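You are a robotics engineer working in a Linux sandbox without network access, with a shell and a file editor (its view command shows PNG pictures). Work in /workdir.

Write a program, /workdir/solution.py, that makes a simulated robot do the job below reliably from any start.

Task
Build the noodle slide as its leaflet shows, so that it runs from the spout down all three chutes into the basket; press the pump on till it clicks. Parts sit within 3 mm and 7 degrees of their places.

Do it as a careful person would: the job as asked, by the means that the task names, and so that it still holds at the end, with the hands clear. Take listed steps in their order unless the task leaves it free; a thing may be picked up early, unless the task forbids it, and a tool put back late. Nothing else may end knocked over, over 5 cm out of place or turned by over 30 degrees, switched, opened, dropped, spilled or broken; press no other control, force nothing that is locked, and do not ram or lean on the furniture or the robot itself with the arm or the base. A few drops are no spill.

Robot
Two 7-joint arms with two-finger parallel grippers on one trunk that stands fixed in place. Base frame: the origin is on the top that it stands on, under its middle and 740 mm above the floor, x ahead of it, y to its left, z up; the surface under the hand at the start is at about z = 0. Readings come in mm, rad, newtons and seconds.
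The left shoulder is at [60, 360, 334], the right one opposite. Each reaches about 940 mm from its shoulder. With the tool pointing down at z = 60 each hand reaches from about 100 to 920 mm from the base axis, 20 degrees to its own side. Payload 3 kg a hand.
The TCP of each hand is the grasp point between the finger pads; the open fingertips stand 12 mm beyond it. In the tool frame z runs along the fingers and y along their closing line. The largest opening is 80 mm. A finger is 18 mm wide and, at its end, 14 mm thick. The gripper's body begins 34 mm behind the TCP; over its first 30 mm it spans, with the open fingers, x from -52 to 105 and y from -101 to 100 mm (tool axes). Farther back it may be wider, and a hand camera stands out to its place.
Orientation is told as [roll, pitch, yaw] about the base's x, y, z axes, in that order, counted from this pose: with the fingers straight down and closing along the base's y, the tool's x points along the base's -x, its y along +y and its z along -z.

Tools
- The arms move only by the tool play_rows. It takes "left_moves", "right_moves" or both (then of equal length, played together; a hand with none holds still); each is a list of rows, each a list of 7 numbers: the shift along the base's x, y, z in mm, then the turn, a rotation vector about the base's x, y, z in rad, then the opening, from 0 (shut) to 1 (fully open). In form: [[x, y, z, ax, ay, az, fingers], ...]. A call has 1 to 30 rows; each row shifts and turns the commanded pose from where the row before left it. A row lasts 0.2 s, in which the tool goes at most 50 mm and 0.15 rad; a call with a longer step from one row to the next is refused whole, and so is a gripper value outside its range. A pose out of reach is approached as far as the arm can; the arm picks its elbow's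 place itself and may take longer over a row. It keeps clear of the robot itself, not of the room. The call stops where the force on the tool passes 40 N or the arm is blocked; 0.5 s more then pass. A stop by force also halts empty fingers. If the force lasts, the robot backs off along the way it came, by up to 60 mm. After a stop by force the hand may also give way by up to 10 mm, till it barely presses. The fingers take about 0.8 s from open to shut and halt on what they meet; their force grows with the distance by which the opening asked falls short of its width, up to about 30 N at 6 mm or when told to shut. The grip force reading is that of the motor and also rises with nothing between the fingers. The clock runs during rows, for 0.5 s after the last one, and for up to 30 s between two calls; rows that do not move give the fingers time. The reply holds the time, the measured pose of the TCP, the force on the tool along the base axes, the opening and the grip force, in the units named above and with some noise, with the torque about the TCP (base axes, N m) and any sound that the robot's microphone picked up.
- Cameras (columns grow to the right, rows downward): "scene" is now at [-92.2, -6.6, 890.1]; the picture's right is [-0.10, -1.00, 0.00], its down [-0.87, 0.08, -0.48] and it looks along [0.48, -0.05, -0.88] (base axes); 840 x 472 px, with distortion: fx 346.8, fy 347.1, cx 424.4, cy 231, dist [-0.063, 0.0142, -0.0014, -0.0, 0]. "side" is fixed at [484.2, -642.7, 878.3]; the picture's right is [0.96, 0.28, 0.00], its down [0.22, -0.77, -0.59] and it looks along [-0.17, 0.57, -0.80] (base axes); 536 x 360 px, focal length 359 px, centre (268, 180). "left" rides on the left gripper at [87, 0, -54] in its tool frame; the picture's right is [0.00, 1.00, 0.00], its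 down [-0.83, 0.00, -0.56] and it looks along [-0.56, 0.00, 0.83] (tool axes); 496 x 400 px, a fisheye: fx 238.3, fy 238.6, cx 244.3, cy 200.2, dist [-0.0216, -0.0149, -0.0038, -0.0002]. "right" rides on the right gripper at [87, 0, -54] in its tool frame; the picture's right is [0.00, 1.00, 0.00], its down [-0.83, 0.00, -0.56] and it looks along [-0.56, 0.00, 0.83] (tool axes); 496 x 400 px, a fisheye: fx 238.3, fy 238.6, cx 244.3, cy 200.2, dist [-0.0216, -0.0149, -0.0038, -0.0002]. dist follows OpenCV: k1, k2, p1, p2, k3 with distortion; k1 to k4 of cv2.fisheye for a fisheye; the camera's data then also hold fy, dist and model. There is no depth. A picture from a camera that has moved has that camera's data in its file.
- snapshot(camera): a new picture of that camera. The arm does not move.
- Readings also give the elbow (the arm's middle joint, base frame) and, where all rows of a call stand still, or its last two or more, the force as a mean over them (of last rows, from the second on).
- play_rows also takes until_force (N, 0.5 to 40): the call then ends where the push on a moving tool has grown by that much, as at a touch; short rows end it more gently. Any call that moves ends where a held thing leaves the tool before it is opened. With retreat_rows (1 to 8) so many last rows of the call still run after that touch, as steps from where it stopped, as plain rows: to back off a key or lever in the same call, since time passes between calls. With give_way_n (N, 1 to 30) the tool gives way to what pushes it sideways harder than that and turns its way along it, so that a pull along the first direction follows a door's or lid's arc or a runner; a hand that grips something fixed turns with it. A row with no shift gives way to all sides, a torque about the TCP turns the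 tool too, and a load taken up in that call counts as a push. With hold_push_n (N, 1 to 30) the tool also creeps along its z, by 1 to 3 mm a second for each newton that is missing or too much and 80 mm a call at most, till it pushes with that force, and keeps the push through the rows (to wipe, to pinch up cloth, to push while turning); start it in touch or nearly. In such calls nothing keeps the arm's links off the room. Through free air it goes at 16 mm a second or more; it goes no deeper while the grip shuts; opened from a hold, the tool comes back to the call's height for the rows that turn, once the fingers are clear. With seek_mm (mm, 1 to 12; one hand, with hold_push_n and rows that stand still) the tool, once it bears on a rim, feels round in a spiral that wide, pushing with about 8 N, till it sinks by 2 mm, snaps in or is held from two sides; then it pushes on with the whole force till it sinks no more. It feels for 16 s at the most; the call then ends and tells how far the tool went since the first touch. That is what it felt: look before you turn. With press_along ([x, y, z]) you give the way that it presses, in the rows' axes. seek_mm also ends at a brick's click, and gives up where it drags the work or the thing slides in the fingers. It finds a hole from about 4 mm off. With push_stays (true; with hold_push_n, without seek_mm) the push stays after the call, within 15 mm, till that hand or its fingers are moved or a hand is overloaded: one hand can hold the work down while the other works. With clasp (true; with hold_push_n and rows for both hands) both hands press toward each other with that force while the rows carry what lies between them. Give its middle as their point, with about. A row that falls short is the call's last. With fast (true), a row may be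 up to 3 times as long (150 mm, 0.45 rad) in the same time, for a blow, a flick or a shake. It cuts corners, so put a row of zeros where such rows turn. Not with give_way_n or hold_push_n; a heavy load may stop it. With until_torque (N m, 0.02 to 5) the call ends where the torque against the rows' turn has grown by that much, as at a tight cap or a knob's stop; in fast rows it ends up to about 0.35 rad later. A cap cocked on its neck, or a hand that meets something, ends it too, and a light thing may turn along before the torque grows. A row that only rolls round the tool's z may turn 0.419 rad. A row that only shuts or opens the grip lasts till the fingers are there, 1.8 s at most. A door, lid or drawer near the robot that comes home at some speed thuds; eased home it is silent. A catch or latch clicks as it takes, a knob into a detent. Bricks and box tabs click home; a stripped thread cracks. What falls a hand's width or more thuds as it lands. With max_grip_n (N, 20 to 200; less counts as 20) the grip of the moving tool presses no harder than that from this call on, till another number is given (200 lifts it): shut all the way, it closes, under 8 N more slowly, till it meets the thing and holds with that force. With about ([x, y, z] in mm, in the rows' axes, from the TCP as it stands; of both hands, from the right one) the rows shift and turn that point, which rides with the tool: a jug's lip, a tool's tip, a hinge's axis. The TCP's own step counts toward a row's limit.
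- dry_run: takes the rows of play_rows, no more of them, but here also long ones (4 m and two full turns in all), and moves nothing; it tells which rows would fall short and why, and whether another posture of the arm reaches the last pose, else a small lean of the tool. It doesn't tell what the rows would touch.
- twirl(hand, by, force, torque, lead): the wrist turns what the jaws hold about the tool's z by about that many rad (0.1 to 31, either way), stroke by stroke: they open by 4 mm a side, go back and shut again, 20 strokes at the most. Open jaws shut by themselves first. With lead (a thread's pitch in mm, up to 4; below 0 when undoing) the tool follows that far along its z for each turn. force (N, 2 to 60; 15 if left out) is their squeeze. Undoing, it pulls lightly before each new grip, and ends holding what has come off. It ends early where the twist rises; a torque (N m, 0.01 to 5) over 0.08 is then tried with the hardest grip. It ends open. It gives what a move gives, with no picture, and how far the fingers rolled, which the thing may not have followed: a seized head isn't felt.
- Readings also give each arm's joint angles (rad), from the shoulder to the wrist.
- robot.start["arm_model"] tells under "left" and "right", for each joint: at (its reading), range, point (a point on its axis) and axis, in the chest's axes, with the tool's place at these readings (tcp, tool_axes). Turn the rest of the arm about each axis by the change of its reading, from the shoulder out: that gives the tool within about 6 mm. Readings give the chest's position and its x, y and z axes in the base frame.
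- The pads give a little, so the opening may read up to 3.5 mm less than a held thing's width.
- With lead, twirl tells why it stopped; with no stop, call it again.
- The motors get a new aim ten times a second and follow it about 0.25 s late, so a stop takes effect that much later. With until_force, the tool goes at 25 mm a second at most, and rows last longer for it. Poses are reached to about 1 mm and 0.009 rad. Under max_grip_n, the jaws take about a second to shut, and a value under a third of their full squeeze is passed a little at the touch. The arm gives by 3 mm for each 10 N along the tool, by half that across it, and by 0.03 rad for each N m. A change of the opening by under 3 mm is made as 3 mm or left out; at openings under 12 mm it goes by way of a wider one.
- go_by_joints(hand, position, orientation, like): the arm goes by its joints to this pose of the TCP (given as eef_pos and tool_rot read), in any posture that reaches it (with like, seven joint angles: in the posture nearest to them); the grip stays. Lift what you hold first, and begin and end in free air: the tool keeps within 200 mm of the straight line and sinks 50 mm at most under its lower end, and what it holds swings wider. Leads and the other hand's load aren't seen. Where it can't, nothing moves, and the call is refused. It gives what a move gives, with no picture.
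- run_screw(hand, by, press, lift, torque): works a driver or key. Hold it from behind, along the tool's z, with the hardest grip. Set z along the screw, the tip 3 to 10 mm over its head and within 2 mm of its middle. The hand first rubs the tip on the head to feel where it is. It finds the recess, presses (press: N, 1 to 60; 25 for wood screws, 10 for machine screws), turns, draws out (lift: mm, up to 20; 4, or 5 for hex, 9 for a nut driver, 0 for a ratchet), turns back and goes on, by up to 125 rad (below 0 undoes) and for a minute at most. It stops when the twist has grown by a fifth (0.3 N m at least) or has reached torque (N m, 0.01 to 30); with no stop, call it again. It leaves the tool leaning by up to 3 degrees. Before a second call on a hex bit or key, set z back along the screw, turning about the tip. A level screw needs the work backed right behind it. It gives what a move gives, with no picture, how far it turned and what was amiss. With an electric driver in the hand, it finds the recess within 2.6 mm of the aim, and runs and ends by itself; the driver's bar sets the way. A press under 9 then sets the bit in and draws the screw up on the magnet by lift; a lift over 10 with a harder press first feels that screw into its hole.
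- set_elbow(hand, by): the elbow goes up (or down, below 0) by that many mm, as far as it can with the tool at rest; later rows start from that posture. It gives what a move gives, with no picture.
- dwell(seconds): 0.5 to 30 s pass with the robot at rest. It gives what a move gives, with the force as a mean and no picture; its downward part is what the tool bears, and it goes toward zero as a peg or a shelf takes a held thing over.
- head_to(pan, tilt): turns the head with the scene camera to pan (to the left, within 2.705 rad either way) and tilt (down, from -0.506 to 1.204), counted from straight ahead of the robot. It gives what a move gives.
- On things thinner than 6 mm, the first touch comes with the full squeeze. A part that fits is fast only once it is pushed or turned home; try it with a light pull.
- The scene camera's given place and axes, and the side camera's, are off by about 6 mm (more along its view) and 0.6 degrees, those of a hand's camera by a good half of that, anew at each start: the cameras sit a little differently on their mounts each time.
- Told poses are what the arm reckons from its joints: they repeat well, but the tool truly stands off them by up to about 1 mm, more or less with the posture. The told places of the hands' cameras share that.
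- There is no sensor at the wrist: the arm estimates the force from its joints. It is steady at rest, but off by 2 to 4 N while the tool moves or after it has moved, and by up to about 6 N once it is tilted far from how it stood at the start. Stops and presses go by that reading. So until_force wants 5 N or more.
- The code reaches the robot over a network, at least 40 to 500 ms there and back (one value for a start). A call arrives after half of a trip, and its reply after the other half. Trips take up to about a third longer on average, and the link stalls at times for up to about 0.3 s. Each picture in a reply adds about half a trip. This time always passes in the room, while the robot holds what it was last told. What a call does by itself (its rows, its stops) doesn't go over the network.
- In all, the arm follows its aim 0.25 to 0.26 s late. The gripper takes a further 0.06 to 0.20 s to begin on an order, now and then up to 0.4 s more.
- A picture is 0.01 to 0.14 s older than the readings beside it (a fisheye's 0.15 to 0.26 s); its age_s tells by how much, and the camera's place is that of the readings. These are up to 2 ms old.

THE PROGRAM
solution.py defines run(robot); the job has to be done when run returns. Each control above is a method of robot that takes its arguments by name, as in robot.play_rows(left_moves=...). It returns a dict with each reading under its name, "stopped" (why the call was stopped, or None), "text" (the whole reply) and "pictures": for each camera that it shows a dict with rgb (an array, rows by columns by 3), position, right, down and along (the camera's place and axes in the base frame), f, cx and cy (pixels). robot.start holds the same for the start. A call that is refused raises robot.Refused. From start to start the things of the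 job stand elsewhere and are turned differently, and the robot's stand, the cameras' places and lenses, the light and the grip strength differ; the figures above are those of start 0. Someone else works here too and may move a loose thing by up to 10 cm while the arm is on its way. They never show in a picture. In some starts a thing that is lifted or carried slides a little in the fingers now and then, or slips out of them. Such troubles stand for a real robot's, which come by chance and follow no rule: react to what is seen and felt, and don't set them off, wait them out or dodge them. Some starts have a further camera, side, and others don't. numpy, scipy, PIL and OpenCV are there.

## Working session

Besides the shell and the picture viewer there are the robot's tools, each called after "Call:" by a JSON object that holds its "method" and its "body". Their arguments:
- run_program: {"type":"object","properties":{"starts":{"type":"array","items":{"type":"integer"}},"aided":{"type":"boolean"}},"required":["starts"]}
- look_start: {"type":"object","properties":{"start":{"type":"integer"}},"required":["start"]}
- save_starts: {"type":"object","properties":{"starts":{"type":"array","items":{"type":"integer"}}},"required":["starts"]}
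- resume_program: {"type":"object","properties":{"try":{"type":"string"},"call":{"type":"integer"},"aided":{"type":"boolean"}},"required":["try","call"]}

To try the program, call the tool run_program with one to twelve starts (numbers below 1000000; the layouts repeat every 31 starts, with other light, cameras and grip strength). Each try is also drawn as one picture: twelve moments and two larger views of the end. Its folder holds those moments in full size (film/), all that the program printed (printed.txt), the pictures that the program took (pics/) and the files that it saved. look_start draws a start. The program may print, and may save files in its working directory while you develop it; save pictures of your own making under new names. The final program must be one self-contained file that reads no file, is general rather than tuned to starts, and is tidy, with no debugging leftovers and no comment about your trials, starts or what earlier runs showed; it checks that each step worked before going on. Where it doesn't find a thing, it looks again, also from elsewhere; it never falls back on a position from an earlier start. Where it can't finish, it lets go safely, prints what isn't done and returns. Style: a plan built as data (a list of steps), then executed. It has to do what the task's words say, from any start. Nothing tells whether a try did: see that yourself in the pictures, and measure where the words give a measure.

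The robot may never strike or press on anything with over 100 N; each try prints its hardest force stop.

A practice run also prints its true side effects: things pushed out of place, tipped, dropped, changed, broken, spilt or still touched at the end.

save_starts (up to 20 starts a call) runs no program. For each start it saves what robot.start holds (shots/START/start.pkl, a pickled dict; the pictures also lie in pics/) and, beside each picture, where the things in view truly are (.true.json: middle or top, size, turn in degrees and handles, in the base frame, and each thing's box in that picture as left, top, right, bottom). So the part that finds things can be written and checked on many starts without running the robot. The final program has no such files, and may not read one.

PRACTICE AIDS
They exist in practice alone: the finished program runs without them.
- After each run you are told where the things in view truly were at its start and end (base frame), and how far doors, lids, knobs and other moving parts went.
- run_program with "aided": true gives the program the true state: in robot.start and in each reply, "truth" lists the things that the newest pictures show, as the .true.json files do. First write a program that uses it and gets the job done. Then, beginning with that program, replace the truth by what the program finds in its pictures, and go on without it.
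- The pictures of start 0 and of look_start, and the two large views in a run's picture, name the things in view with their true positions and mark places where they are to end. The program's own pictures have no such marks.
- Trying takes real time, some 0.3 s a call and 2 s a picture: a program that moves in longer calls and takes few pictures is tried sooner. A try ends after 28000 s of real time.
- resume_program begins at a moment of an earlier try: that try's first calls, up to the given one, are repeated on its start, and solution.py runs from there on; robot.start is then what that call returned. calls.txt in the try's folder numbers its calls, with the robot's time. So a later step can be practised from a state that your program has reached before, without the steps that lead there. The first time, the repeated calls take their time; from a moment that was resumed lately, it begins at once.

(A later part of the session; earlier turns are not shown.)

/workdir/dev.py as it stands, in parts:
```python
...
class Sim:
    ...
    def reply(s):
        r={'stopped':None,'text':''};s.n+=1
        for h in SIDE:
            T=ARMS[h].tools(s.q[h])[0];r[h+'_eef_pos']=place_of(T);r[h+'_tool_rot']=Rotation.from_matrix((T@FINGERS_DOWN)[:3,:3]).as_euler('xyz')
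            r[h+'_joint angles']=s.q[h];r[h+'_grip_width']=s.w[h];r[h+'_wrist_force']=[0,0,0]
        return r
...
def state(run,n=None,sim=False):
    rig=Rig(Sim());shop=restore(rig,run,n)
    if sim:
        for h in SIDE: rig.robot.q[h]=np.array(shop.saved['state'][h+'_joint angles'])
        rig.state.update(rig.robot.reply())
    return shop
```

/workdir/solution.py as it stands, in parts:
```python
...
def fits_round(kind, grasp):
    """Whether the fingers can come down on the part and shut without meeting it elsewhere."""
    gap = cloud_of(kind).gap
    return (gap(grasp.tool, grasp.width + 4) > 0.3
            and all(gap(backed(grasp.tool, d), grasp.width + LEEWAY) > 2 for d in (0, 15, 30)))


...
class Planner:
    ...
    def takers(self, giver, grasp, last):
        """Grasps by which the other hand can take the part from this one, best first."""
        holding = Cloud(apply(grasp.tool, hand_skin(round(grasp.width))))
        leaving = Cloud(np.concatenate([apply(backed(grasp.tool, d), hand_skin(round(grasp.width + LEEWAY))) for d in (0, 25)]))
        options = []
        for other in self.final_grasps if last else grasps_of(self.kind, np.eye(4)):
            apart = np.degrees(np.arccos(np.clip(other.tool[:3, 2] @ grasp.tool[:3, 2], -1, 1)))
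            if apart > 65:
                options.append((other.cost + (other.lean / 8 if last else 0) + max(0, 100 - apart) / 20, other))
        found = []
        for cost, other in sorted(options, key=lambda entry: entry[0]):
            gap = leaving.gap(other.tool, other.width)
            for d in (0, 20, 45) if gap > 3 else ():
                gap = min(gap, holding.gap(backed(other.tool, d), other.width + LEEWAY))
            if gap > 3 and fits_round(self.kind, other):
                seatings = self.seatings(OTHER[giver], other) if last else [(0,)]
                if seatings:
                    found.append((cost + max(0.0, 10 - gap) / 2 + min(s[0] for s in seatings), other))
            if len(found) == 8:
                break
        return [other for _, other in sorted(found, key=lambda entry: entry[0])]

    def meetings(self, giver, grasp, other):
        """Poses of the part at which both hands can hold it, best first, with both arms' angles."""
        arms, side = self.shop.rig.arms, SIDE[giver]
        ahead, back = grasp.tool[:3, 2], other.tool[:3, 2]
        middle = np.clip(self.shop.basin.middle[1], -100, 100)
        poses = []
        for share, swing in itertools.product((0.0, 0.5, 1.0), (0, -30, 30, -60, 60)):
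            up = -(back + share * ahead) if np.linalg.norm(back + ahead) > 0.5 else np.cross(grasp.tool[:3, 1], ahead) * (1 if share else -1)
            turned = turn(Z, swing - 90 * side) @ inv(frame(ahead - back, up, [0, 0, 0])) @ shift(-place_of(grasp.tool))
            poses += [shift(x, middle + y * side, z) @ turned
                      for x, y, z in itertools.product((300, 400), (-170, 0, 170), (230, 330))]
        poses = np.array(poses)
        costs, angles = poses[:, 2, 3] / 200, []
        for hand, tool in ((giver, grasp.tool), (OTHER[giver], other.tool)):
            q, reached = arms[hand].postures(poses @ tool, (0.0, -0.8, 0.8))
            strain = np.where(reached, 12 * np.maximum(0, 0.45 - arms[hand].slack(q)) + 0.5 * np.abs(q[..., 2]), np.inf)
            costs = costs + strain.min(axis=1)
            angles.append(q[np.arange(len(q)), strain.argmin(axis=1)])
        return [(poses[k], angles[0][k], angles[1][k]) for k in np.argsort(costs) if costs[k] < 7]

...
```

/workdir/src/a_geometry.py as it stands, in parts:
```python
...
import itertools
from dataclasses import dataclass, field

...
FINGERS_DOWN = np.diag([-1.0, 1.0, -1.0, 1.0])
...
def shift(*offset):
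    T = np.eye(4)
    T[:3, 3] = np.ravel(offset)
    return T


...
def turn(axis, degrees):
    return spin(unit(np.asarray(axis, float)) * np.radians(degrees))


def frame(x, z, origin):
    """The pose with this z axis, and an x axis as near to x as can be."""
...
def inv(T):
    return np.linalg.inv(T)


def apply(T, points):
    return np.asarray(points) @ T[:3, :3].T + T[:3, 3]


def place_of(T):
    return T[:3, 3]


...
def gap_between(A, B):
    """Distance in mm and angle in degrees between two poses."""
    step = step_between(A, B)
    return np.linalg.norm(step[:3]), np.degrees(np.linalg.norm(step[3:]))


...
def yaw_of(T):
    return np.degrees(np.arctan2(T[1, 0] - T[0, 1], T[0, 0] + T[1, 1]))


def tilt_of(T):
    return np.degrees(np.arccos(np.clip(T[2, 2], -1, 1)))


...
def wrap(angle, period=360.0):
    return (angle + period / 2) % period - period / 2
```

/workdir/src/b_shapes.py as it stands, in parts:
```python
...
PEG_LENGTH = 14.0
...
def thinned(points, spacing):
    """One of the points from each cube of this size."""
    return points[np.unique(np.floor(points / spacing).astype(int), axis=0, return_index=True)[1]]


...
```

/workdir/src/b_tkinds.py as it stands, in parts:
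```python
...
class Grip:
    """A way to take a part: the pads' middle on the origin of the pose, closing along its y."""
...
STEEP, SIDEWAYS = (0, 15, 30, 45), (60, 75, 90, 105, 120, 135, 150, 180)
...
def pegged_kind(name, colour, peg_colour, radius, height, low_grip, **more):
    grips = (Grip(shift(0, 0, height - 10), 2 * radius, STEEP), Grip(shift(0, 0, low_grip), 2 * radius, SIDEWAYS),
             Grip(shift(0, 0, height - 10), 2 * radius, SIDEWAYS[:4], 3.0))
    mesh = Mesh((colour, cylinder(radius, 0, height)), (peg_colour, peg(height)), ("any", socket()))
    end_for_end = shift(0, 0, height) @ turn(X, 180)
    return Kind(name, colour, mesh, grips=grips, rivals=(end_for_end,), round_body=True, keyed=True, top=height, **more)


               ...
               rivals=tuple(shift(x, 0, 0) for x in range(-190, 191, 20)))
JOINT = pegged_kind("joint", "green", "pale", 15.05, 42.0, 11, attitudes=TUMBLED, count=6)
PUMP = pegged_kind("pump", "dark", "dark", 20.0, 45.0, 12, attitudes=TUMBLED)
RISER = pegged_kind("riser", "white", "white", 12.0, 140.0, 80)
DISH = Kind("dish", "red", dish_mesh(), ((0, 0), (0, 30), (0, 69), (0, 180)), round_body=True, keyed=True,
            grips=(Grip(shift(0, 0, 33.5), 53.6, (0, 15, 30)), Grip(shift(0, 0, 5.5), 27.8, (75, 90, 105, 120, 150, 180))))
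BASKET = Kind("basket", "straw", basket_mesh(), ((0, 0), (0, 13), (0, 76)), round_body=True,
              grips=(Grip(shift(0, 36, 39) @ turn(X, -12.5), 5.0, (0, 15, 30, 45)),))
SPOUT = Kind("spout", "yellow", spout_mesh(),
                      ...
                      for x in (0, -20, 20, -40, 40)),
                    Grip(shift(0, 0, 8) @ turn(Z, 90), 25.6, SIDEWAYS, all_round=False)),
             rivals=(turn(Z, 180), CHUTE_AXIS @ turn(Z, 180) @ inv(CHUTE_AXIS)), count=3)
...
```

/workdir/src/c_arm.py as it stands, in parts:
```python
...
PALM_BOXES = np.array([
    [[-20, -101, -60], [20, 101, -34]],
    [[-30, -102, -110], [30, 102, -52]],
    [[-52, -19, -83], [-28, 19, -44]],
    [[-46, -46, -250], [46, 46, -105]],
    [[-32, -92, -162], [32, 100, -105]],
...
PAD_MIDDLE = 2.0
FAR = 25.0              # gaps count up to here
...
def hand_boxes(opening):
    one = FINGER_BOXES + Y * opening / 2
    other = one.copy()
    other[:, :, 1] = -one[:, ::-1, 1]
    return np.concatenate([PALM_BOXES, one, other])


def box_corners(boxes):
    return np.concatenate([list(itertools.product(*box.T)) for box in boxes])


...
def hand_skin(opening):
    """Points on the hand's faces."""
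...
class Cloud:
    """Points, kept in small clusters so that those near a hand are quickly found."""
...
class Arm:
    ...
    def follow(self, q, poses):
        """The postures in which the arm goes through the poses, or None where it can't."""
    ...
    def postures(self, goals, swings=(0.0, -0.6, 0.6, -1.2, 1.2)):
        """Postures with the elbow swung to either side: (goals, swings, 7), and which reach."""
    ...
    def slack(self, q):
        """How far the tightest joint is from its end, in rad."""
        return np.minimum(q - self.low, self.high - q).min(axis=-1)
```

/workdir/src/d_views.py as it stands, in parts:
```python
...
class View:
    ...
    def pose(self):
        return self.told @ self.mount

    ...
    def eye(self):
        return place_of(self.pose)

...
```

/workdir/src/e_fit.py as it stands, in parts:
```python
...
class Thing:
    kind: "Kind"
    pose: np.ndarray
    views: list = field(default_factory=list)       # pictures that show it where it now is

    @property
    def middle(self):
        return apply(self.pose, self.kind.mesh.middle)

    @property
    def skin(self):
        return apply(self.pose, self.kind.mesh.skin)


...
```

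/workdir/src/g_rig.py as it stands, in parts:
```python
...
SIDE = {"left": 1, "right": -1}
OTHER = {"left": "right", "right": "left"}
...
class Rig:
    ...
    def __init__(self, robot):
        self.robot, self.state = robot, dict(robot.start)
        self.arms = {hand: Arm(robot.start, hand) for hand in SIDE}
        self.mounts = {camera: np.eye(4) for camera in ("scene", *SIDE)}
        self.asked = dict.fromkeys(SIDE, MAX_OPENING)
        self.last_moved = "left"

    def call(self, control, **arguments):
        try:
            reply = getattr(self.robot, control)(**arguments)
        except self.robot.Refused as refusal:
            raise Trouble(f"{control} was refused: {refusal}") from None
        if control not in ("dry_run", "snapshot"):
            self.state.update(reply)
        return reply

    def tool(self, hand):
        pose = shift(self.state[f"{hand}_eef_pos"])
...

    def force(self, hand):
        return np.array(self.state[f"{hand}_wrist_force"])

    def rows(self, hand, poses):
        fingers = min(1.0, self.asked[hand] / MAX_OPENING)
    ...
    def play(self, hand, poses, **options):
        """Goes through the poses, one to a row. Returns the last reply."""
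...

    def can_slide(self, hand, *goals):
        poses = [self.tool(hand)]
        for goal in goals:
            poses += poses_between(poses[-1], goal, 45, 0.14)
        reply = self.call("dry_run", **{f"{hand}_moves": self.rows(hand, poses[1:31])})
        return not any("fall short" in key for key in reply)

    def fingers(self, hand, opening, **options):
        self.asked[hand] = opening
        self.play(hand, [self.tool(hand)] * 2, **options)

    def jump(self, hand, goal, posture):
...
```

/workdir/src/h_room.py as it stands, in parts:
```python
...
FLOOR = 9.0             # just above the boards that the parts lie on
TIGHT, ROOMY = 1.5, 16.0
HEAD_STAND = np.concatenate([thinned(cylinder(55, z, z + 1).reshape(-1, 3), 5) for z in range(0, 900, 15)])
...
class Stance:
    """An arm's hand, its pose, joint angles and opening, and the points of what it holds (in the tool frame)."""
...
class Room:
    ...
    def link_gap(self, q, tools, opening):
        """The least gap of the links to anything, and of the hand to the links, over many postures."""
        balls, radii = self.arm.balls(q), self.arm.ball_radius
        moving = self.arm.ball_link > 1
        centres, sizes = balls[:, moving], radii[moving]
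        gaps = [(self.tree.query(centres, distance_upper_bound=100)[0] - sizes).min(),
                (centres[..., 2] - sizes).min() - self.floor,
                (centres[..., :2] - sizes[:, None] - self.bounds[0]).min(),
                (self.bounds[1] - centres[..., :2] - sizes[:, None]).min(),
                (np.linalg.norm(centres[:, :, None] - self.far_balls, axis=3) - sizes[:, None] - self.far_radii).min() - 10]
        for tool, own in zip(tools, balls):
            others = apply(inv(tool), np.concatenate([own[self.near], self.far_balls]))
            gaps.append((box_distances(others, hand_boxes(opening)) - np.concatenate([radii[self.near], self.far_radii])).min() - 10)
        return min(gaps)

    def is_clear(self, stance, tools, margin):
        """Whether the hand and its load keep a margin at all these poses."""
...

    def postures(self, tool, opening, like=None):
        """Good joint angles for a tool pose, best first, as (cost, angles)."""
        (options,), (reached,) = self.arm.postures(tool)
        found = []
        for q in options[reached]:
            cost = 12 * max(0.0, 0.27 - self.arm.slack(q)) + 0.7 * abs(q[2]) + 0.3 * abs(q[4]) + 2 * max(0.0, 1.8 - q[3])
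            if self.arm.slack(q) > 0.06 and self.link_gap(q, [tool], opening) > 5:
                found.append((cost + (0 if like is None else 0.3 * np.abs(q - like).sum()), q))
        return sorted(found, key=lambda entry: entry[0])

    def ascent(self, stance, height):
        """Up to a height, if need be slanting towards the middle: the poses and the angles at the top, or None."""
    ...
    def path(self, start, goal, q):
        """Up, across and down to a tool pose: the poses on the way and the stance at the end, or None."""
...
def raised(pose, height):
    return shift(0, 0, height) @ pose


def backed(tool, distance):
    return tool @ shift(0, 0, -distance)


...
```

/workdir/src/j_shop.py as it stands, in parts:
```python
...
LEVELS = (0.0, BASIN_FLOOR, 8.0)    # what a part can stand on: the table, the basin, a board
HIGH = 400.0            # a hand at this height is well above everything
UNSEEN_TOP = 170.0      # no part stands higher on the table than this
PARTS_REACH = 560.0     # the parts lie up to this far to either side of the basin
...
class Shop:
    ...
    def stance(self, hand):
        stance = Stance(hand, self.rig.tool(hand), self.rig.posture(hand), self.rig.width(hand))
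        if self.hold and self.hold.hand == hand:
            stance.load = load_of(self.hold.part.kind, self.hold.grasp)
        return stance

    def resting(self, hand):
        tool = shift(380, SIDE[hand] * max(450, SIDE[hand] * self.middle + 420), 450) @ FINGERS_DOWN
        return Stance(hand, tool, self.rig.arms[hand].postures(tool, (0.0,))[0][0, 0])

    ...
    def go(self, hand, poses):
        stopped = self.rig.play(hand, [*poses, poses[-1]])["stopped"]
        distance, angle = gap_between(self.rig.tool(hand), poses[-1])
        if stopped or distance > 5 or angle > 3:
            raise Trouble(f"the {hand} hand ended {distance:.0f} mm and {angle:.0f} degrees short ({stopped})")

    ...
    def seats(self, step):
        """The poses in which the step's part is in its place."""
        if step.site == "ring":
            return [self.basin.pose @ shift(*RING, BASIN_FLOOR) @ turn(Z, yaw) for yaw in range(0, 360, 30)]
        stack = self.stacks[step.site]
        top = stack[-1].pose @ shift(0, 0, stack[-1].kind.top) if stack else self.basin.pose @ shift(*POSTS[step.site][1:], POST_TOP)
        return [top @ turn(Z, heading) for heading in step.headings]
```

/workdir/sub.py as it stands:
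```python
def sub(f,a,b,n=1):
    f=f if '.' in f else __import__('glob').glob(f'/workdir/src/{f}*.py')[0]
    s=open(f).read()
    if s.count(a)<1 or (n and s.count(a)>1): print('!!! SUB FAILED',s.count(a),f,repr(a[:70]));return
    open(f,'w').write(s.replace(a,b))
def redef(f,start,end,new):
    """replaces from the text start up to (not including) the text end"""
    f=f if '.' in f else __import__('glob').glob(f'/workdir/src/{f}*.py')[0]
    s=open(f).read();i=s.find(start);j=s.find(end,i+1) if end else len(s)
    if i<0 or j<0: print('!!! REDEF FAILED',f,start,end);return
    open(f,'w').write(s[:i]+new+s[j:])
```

```bash
cd /workdir && cp -r src src_old1 && cat > src/i_plan.py <<'E'


# ---------------------------------------------------------------------------
# Choosing grasps, hand-overs and ways
# ---------------------------------------------------------------------------

STAND_OFF = 70.0        # the hand looks at a part from this far before it takes it and after it has left it
LIFT = 55.0
HOVER = PEG_LENGTH + 24.0


@dataclass(eq=False)
class Grasp:
    tool: np.ndarray        # in the part's frame
    width: float
    opening: float          # of the fingers as they come and go
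    cost: float = 0.0

    @property
    def lean(self):
        return tilt_of(self.tool @ FINGERS_DOWN)


@dataclass
class Pick:
    hand: str
    grasp: Grasp
    q: np.ndarray           # at the stand-off
    lifted: Stance = None
    cost: float = 0.0


@dataclass
class HandOver:
    meeting: np.ndarray     # the part's pose
    giver_q: np.ndarray
    taker: Pick


@dataclass
class Delivery:
    seat: np.ndarray
    q: np.ndarray           # at the hover
    cost: float


@dataclass(frozen=True)
class Effort:
    """How far the planner goes to find a way."""
    fine: bool              # more grasps, with less room to spare
    lean: float             # degrees by which the hand may lean as it sets the part down
    hand_overs: int


EFFORTS = (Effort(False, 55, 0), Effort(False, 55, 1), Effort(True, 55, 0), Effort(True, 55, 1),
           Effort(True, 100, 0), Effort(True, 100, 1), Effort(False, 55, 2))


def grasps_of(kind, pose, fine):
    """The grasps of a part, with some closing level however it lies."""
    level = np.degrees(np.arctan2(pose[2, 1], pose[2, 0])) if tilt_of(pose) > 8 else 0.0
    stride, leeway, found = (0.5, 8.0, []) if fine else (1.0, 14.0, [])
    for grip in kind.grips:
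        bearings = level + np.arange(0, 360, 15 * stride) if grip.all_round else [0]
        pitches = np.interp(np.arange(0, len(grip.pitches) - 0.9, stride), range(len(grip.pitches)), grip.pitches)
        flips = (0,) if grip.all_round and not grip.pose[:2, 3].any() else (0, 180)
        for pitch, flip in itertools.product(np.unique(wrap(np.append(pitches, -pitches))), flips):
            tool = grip.pose @ turn(Y, pitch) @ turn(Z, flip) @ FINGERS_DOWN @ shift(0, 0, -PAD_MIDDLE)
            found += [Grasp(turn(Z, b) @ tool, grip.width, grip.width + leeway, grip.cost) for b in bearings]
    return found


@functools.cache
def all_grasps(kind, fine):
    return grasps_of(kind, np.eye(4), fine)


def kept_still(kind, grasp, before, after):
    """The grasp, turned back by as much as a round part is newly seen to be turned about its axis."""
    back = turn(Z, -yaw_of(inv(before) @ after) if kind.round_body else 0)
    return replace(grasp, tool=back @ grasp.tool)


def load_of(kind, grasp):
    return apply(inv(grasp.tool), thinned(kind.mesh.skin, 5))


@functools.cache
def cloud_of(kind):
    return Cloud(kind.mesh.skin)


def fits_round(kind, grasp):
    """Whether the fingers can come down on the part and shut without meeting it elsewhere."""
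    gap = cloud_of(kind).gap
    return (gap(grasp.tool, grasp.width + 4) > 0.3
            and all(gap(backed(grasp.tool, d), grasp.opening) > 1.5 for d in (0, 15, 30)))


def depth_in_floor(kind, pose, grasp):
    """By how much the open hand would be too low for what the part rests on."""
    ground = np.clip(apply(pose, kind.mesh.corners)[:, 2].min(), 0, FLOOR)
    heights = apply(pose @ grasp.tool, box_corners(hand_boxes(grasp.opening)))[:, 2]
    return max(0.0, ground + 2 - heights.min(), FLOOR + 2 - heights[:8 * len(PALM_BOXES)].min())


class Planner:
    """Finds how a part can get from where it is to one of some seats."""

    def __init__(self, shop, part, seats):
        self.shop, self.part, self.kind, self.seats = shop, part, part.kind, seats
        self.rooms = {hand: shop.room(hand, without=part, other=shop.resting(OTHER[hand])) for hand in SIDE}
        self.picks, self.seatings = functools.cache(self._picks), functools.cache(self._seatings)

    def pick_by(self, hand, grasp, margin):
        """How a hand gets to a grasp of the part and lifts it, or None."""
        room, tool, opening = self.rooms[hand], self.part.pose @ grasp.tool, grasp.opening
        coming = [backed(tool, d) for d in (15, 30, 50, STAND_OFF)]
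        going = [raised(tool, z) for z in (20, 40, LIFT)]
        gap = room.hand_gap(tool, opening)
        if (gap < 2 or any(mm < 4 and angle < 12 for mm, angle in (gap_between(tool, bad) for bad in self.shop.failed))
                or not fits_round(self.kind, grasp) or any(room.hand_gap(t, opening) < 2 for t in coming + going)):
            return None
        for strain, q in room.postures(tool, opening, margin=margin):
            before, after = room.arm.follow(q, coming), room.arm.follow(q, going)
            if before is not None and after is not None and room.link_gap(before, coming, opening) > 0:
                lifted = Stance(hand, going[-1], after[-1], grasp.width, load_of(self.kind, grasp))
                return Pick(hand, grasp, before[-1], lifted, grasp.cost + strain + max(0.0, 12 - gap) / 3)
        return None

    def _picks(self, hand, fine):
        """Ways for a hand to take the part where it lies."""
        options = []
        for grasp in grasps_of(self.kind, self.part.pose, fine):
            tool = self.part.pose @ grasp.tool
            tilt, slant = tilt_of(tool @ FINGERS_DOWN), np.degrees(np.arcsin(min(1.0, abs(tool[2, 1]))))
            short = depth_in_floor(self.kind, self.part.pose, grasp) / -tool[2, 2] if tilt < 62 else np.inf
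            if short < 5:
                cost = grasp.cost + tilt / 15 + slant / 20 + short / 3 + (grasp.lean / 15 if grasp.lean < 55 else 0)
                options.append(replace(grasp, tool=backed(grasp.tool, short), cost=cost))
        picks = (self.pick_by(hand, grasp, 0 if fine else 10) for grasp in sorted(options, key=lambda g: g.cost))
        return list(itertools.islice(filter(None, picks), 150 if fine else 60))

    def can_get_to(self, pick):
        stand_off = backed(self.part.pose @ pick.grasp.tool, STAND_OFF)
        return self.rooms[pick.hand].ascent(Stance(pick.hand, stand_off, pick.q, pick.grasp.opening), HIGH) is not None

    def _seatings(self, hand, grasp):
        """The seats at which this hand can set the part down and let go."""
        room, opening, found = self.rooms[hand], grasp.opening, []
        for seat in self.seats:
            tool = seat @ grasp.tool
            going = [backed(tool, d) for d in (25, 50, STAND_OFF)]
            gap = min(room.hand_gap(t, opening) for t in (tool, raised(tool, 20), raised(tool, HOVER), *going))
            if gap < 3 or depth_in_floor(self.kind, seat, grasp) > 2:
                continue
            for strain, q in room.postures(tool, opening)[:1]:
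                before, after = room.arm.follow(q, [raised(tool, HOVER)]), room.arm.follow(q, going)
                if before is not None and after is not None and room.link_gap(after, going, opening) > 0:
                    found.append(Delivery(seat, before[-1], strain + max(0.0, 14 - gap) / 3))
        return found

    def delivery(self, stance, grasp, effort):
        """How the holding hand gets the part to a seat, or None."""
        room = self.rooms[stance.hand]
        options = [replace(option, cost=option.cost + 0.25 * np.abs(option.q - stance.q).max())
                   for option in (self.seatings(stance.hand, grasp) if grasp.lean < effort.lean else ())]
        for option in sorted(options, key=lambda option: option.cost)[:6]:
            tool = option.seat @ grasp.tool
            way = room.path(stance, raised(tool, HOVER), option.q)
            if way and room.arm.follow(way[1].q, [tool, backed(tool, STAND_OFF)]) is not None:
                return option
        return None

    def takers(self, giver, grasp, effort):
        """Grasps by which the other hand can take the part from this one, best first."""
        holding = Cloud(apply(grasp.tool, hand_skin(round(grasp.width))))
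        leaving = Cloud(np.concatenate([apply(backed(grasp.tool, d), hand_skin(round(grasp.opening))) for d in (0, 25)]))
        last, options, found = effort.hand_overs == 1, [], []
        for other in all_grasps(self.kind, effort.fine):
            apart = np.degrees(np.arccos(np.clip(other.tool[:3, 2] @ grasp.tool[:3, 2], -1, 1)))
            if apart > 65 and not (last and other.lean > effort.lean - 8):
                options.append((other.cost + last * other.lean / 8 + max(0, 100 - apart) / 20, other))
        for cost, other in sorted(options, key=lambda entry: entry[0]):
            gap = leaving.gap(other.tool, other.width)
            for d in (0, 20, 45) if gap > 3 else ():
                gap = min(gap, holding.gap(backed(other.tool, d), other.opening))
            if gap > 3 and fits_round(self.kind, other):
                onward = [option.cost for option in self.seatings(OTHER[giver], other)] if last else [0]
                if onward:
                    found.append((cost + max(0.0, 10 - gap) / 2 + min(onward), other))
            if len(found) == 8:
                break
        return [other for _, other in sorted(found, key=lambda entry: entry[0])]

    def meetings(self, giver, grasp, other):
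        """Poses of the part at which both hands can hold it, best first, with both arms' angles."""
        arms, side = self.shop.rig.arms, SIDE[giver]
        ahead, back = grasp.tool[:3, 2], other.tool[:3, 2]
        middle = np.clip(self.shop.middle, -100, 100)
        ups = [-back, -back - ahead / 2, -back - ahead]
        if np.linalg.norm(back + ahead) < 0.5:
            ups = [sign * np.cross(grasp.tool[:3, 1], ahead) for sign in (1, -1)]
        poses = []
        for up, swing in itertools.product(ups, (0, -30, 30, -60, 60)):
            turned = turn(Z, swing - 90 * side) @ inv(frame(ahead - back, up, place_of(grasp.tool)))
            poses += [shift(x, middle + y * side, z) @ turned
                      for x, y, z in itertools.product((300, 400), (-170, 0, 170), (230, 330))]
        poses = np.array(poses)
        costs, angles = poses[:, 2, 3] / 200, []
        for hand, tool in ((giver, grasp.tool), (OTHER[giver], other.tool)):
            q, reached = arms[hand].postures(poses @ tool, (0.0, -0.8, 0.8))
            strain = 12 * np.maximum(0, 0.45 - arms[hand].slack(q)) + 0.5 * np.abs(q[..., 2])
            strain[~reached] = np.inf
            costs = costs + strain.min(axis=1)
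            angles.append(q[np.arange(len(q)), strain.argmin(axis=1)])
        return [(poses[k], angles[0][k], angles[1][k]) for k in np.argsort(costs)[:60] if costs[k] < 7]

    def roomy_meetings(self, stance, grasp, other):
        """Those meetings that are well clear of all else, and that the taker can get to."""
        giver, taker = stance.hand, OTHER[stance.hand]
        for meeting, giver_q, taker_q in self.meetings(giver, grasp, other):
            giving = replace(stance, tool=meeting @ grasp.tool, q=giver_q)
            taking = Stance(taker, meeting @ other.tool, taker_q, other.width, load_of(self.kind, other))
            if not all(self.rooms[s.hand].is_clear(s, [s.tool], FAR - 1) for s in (giving, taking)):
                continue
            room = self.shop.room(taker, without=self.part, other=giving)
            coming = room.arm.follow(taker_q, [backed(taking.tool, d) for d in (35, STAND_OFF)])
            if coming is not None and room.link_gap(taker_q, [taking.tool], other.width) > 15:
                waiting = Stance(taker, backed(taking.tool, STAND_OFF), coming[-1], other.opening)
                if room.ascent(waiting, HIGH):
                    yield HandOver(meeting, giver_q, Pick(taker, other, coming[-1], taking))

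    def hand_over(self, stance, grasp, effort):
        """How the holding hand passes the part on, so that it gets to a seat, or None."""
        room, rest = self.rooms[stance.hand], replace(effort, hand_overs=effort.hand_overs - 1)
        for other in self.takers(stance.hand, grasp, effort)[:3]:
            for plan in itertools.islice(self.roomy_meetings(stance, grasp, other), 5):
                giving = plan.meeting @ grasp.tool
                way = room.path(stance, giving, plan.giver_q)
                if (way and room.arm.follow(way[1].q, [backed(giving, d) for d in (35, STAND_OFF)]) is not None
                        and self.onward(plan.taker.lifted, other, [rest])):
                    return plan
        return None

    def onward(self, stance, grasp, efforts=EFFORTS):
        """What the holding hand is to do next: a delivery, a hand-over or None."""
        plans = ((self.hand_over if effort.hand_overs else self.delivery)(stance, grasp, effort) for effort in efforts)
        return next(filter(None, plans), None)

    def best_pick(self, effort):
        """The best way to take the part that leads on to a seat, or None."""
        picks = sorted((pick for hand in SIDE for pick in self.picks(hand, effort.fine)), key=lambda pick: pick.cost)
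        if effort.hand_overs:
            picks = itertools.islice(filter(self.can_get_to, picks), 30 // effort.hand_overs ** 2)
            return next((pick for pick in picks if self.hand_over(pick.lifted, pick.grasp, effort)), None)
        least, best = np.inf, None
        for pick in picks:
            found = pick.cost < least - 0.5 and self.delivery(pick.lifted, pick.grasp, effort)
            if found and pick.cost + found.cost < least and self.can_get_to(pick):
                least, best = pick.cost + found.cost, pick
        return best
E
python - <<'E'
from sub import *
sub('a_geo','from dataclasses import dataclass, field','from dataclasses import dataclass, field, replace')
sub('h_room','TIGHT, ROOMY = 1.5, 16.0','HIGH = 400.0            # a hand at this height is well above everything\nTIGHT, ROOMY = 1.5, 16.0')
sub('h_room','self.far_radii).min() - 10]','self.far_radii).min() - 5]')
sub('h_room','self.far_radii])).min() - 10)','self.far_radii])).min() - 5)')
sub('h_room','def postures(self, tool, opening, like=None):','def postures(self, tool, opening, like=None, margin=10):')
sub('h_room','self.link_gap(q, [tool], opening) > 5:','self.link_gap(q, [tool], opening) > margin:')
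sub('g_rig','''        self.last_moved = "left"
''','''        self.last_moved = "left"
        self.sounds = []
''')
sub('g_rig','''            self.state.update(reply)
''','''            self.state.update(reply)
        if "heard" in reply:
            self.sounds.append(str(reply["heard"]))
''')
sub('g_rig','if control not in ("dry_run", "snapshot"):','if control != "snapshot":')
redef('g_rig','    def can_slide','    def fingers','')
sub('g_rig','''    def force(self, hand):
        return np.array(self.state[f"{hand}_wrist_force"])

''','''    def force(self, hand):  #DEV
        return np.array(self.state[f"{hand}_wrist_force"])  #DEV
  #DEV
''')
sub('g_rig','''    def fingers(self, hand, opening, **options):
        self.asked[hand] = opening
        self.play(hand, [self.tool(hand)] * 2, **options)
''','''    def fingers(self, hand, opening):
        if opening != self.asked[hand]:
            self.asked[hand] = opening
            self.play(hand, [self.tool(hand)] * 2)
''')
sub('b_tk','''    grips = (Grip(shift(0, 0, height - 10), 2 * radius, STEEP), Grip(shift(0, 0, low_grip), 2 * radius, SIDEWAYS),
             Grip(shift(0, 0, height - 10), 2 * radius, SIDEWAYS[:4], 3.0))''','''    grips = (Grip(shift(0, 0, height - 8.5), 2 * radius, STEEP), Grip(shift(0, 0, low_grip), 2 * radius, SIDEWAYS),
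             Grip(shift(0, 0, height - 10), 2 * radius, SIDEWAYS[:4], 3.0))''')
sub('b_tk','15.05, 42.0, 11,','15.05, 42.0, 9.5,')
sub('b_tk','20.0, 45.0, 12,','20.0, 45.0, 11,')
sub('b_tk','12.0, 140.0, 80)','12.0, 140.0, 80, attitudes=((0, 0), (0, 90)))')
sub('b_tk','Grip(shift(0, 0, 8) @ turn(Z, 90), 25.6','Grip(shift(0, 0, 6) @ turn(Z, 90), 25.6')
sub('b_tk','''((0, 0), (0, 13), (0, 76)), round_body=True,
              grips=(Grip(shift(0, 36, 39) @ turn(X, -12.5), 5.0, (0, 15, 30, 45)),))''','''((0, 0), (0, 13), (0, 76), (0, 180)), round_body=True,
              grips=(Grip(shift(0, 36, 39) @ turn(X, -12.5), 5.0, STEEP), Grip(shift(0, 0, 9), 63.0, SIDEWAYS, 3.0)))''')
sub('e_fit','''    views: list = field(default_factory=list)       # pictures that show it where it now is
''','''    views: list = field(default_factory=list)       # pictures that show it where it now is
    clicked: bool = False
''')
E
```

```text
(no output)
```

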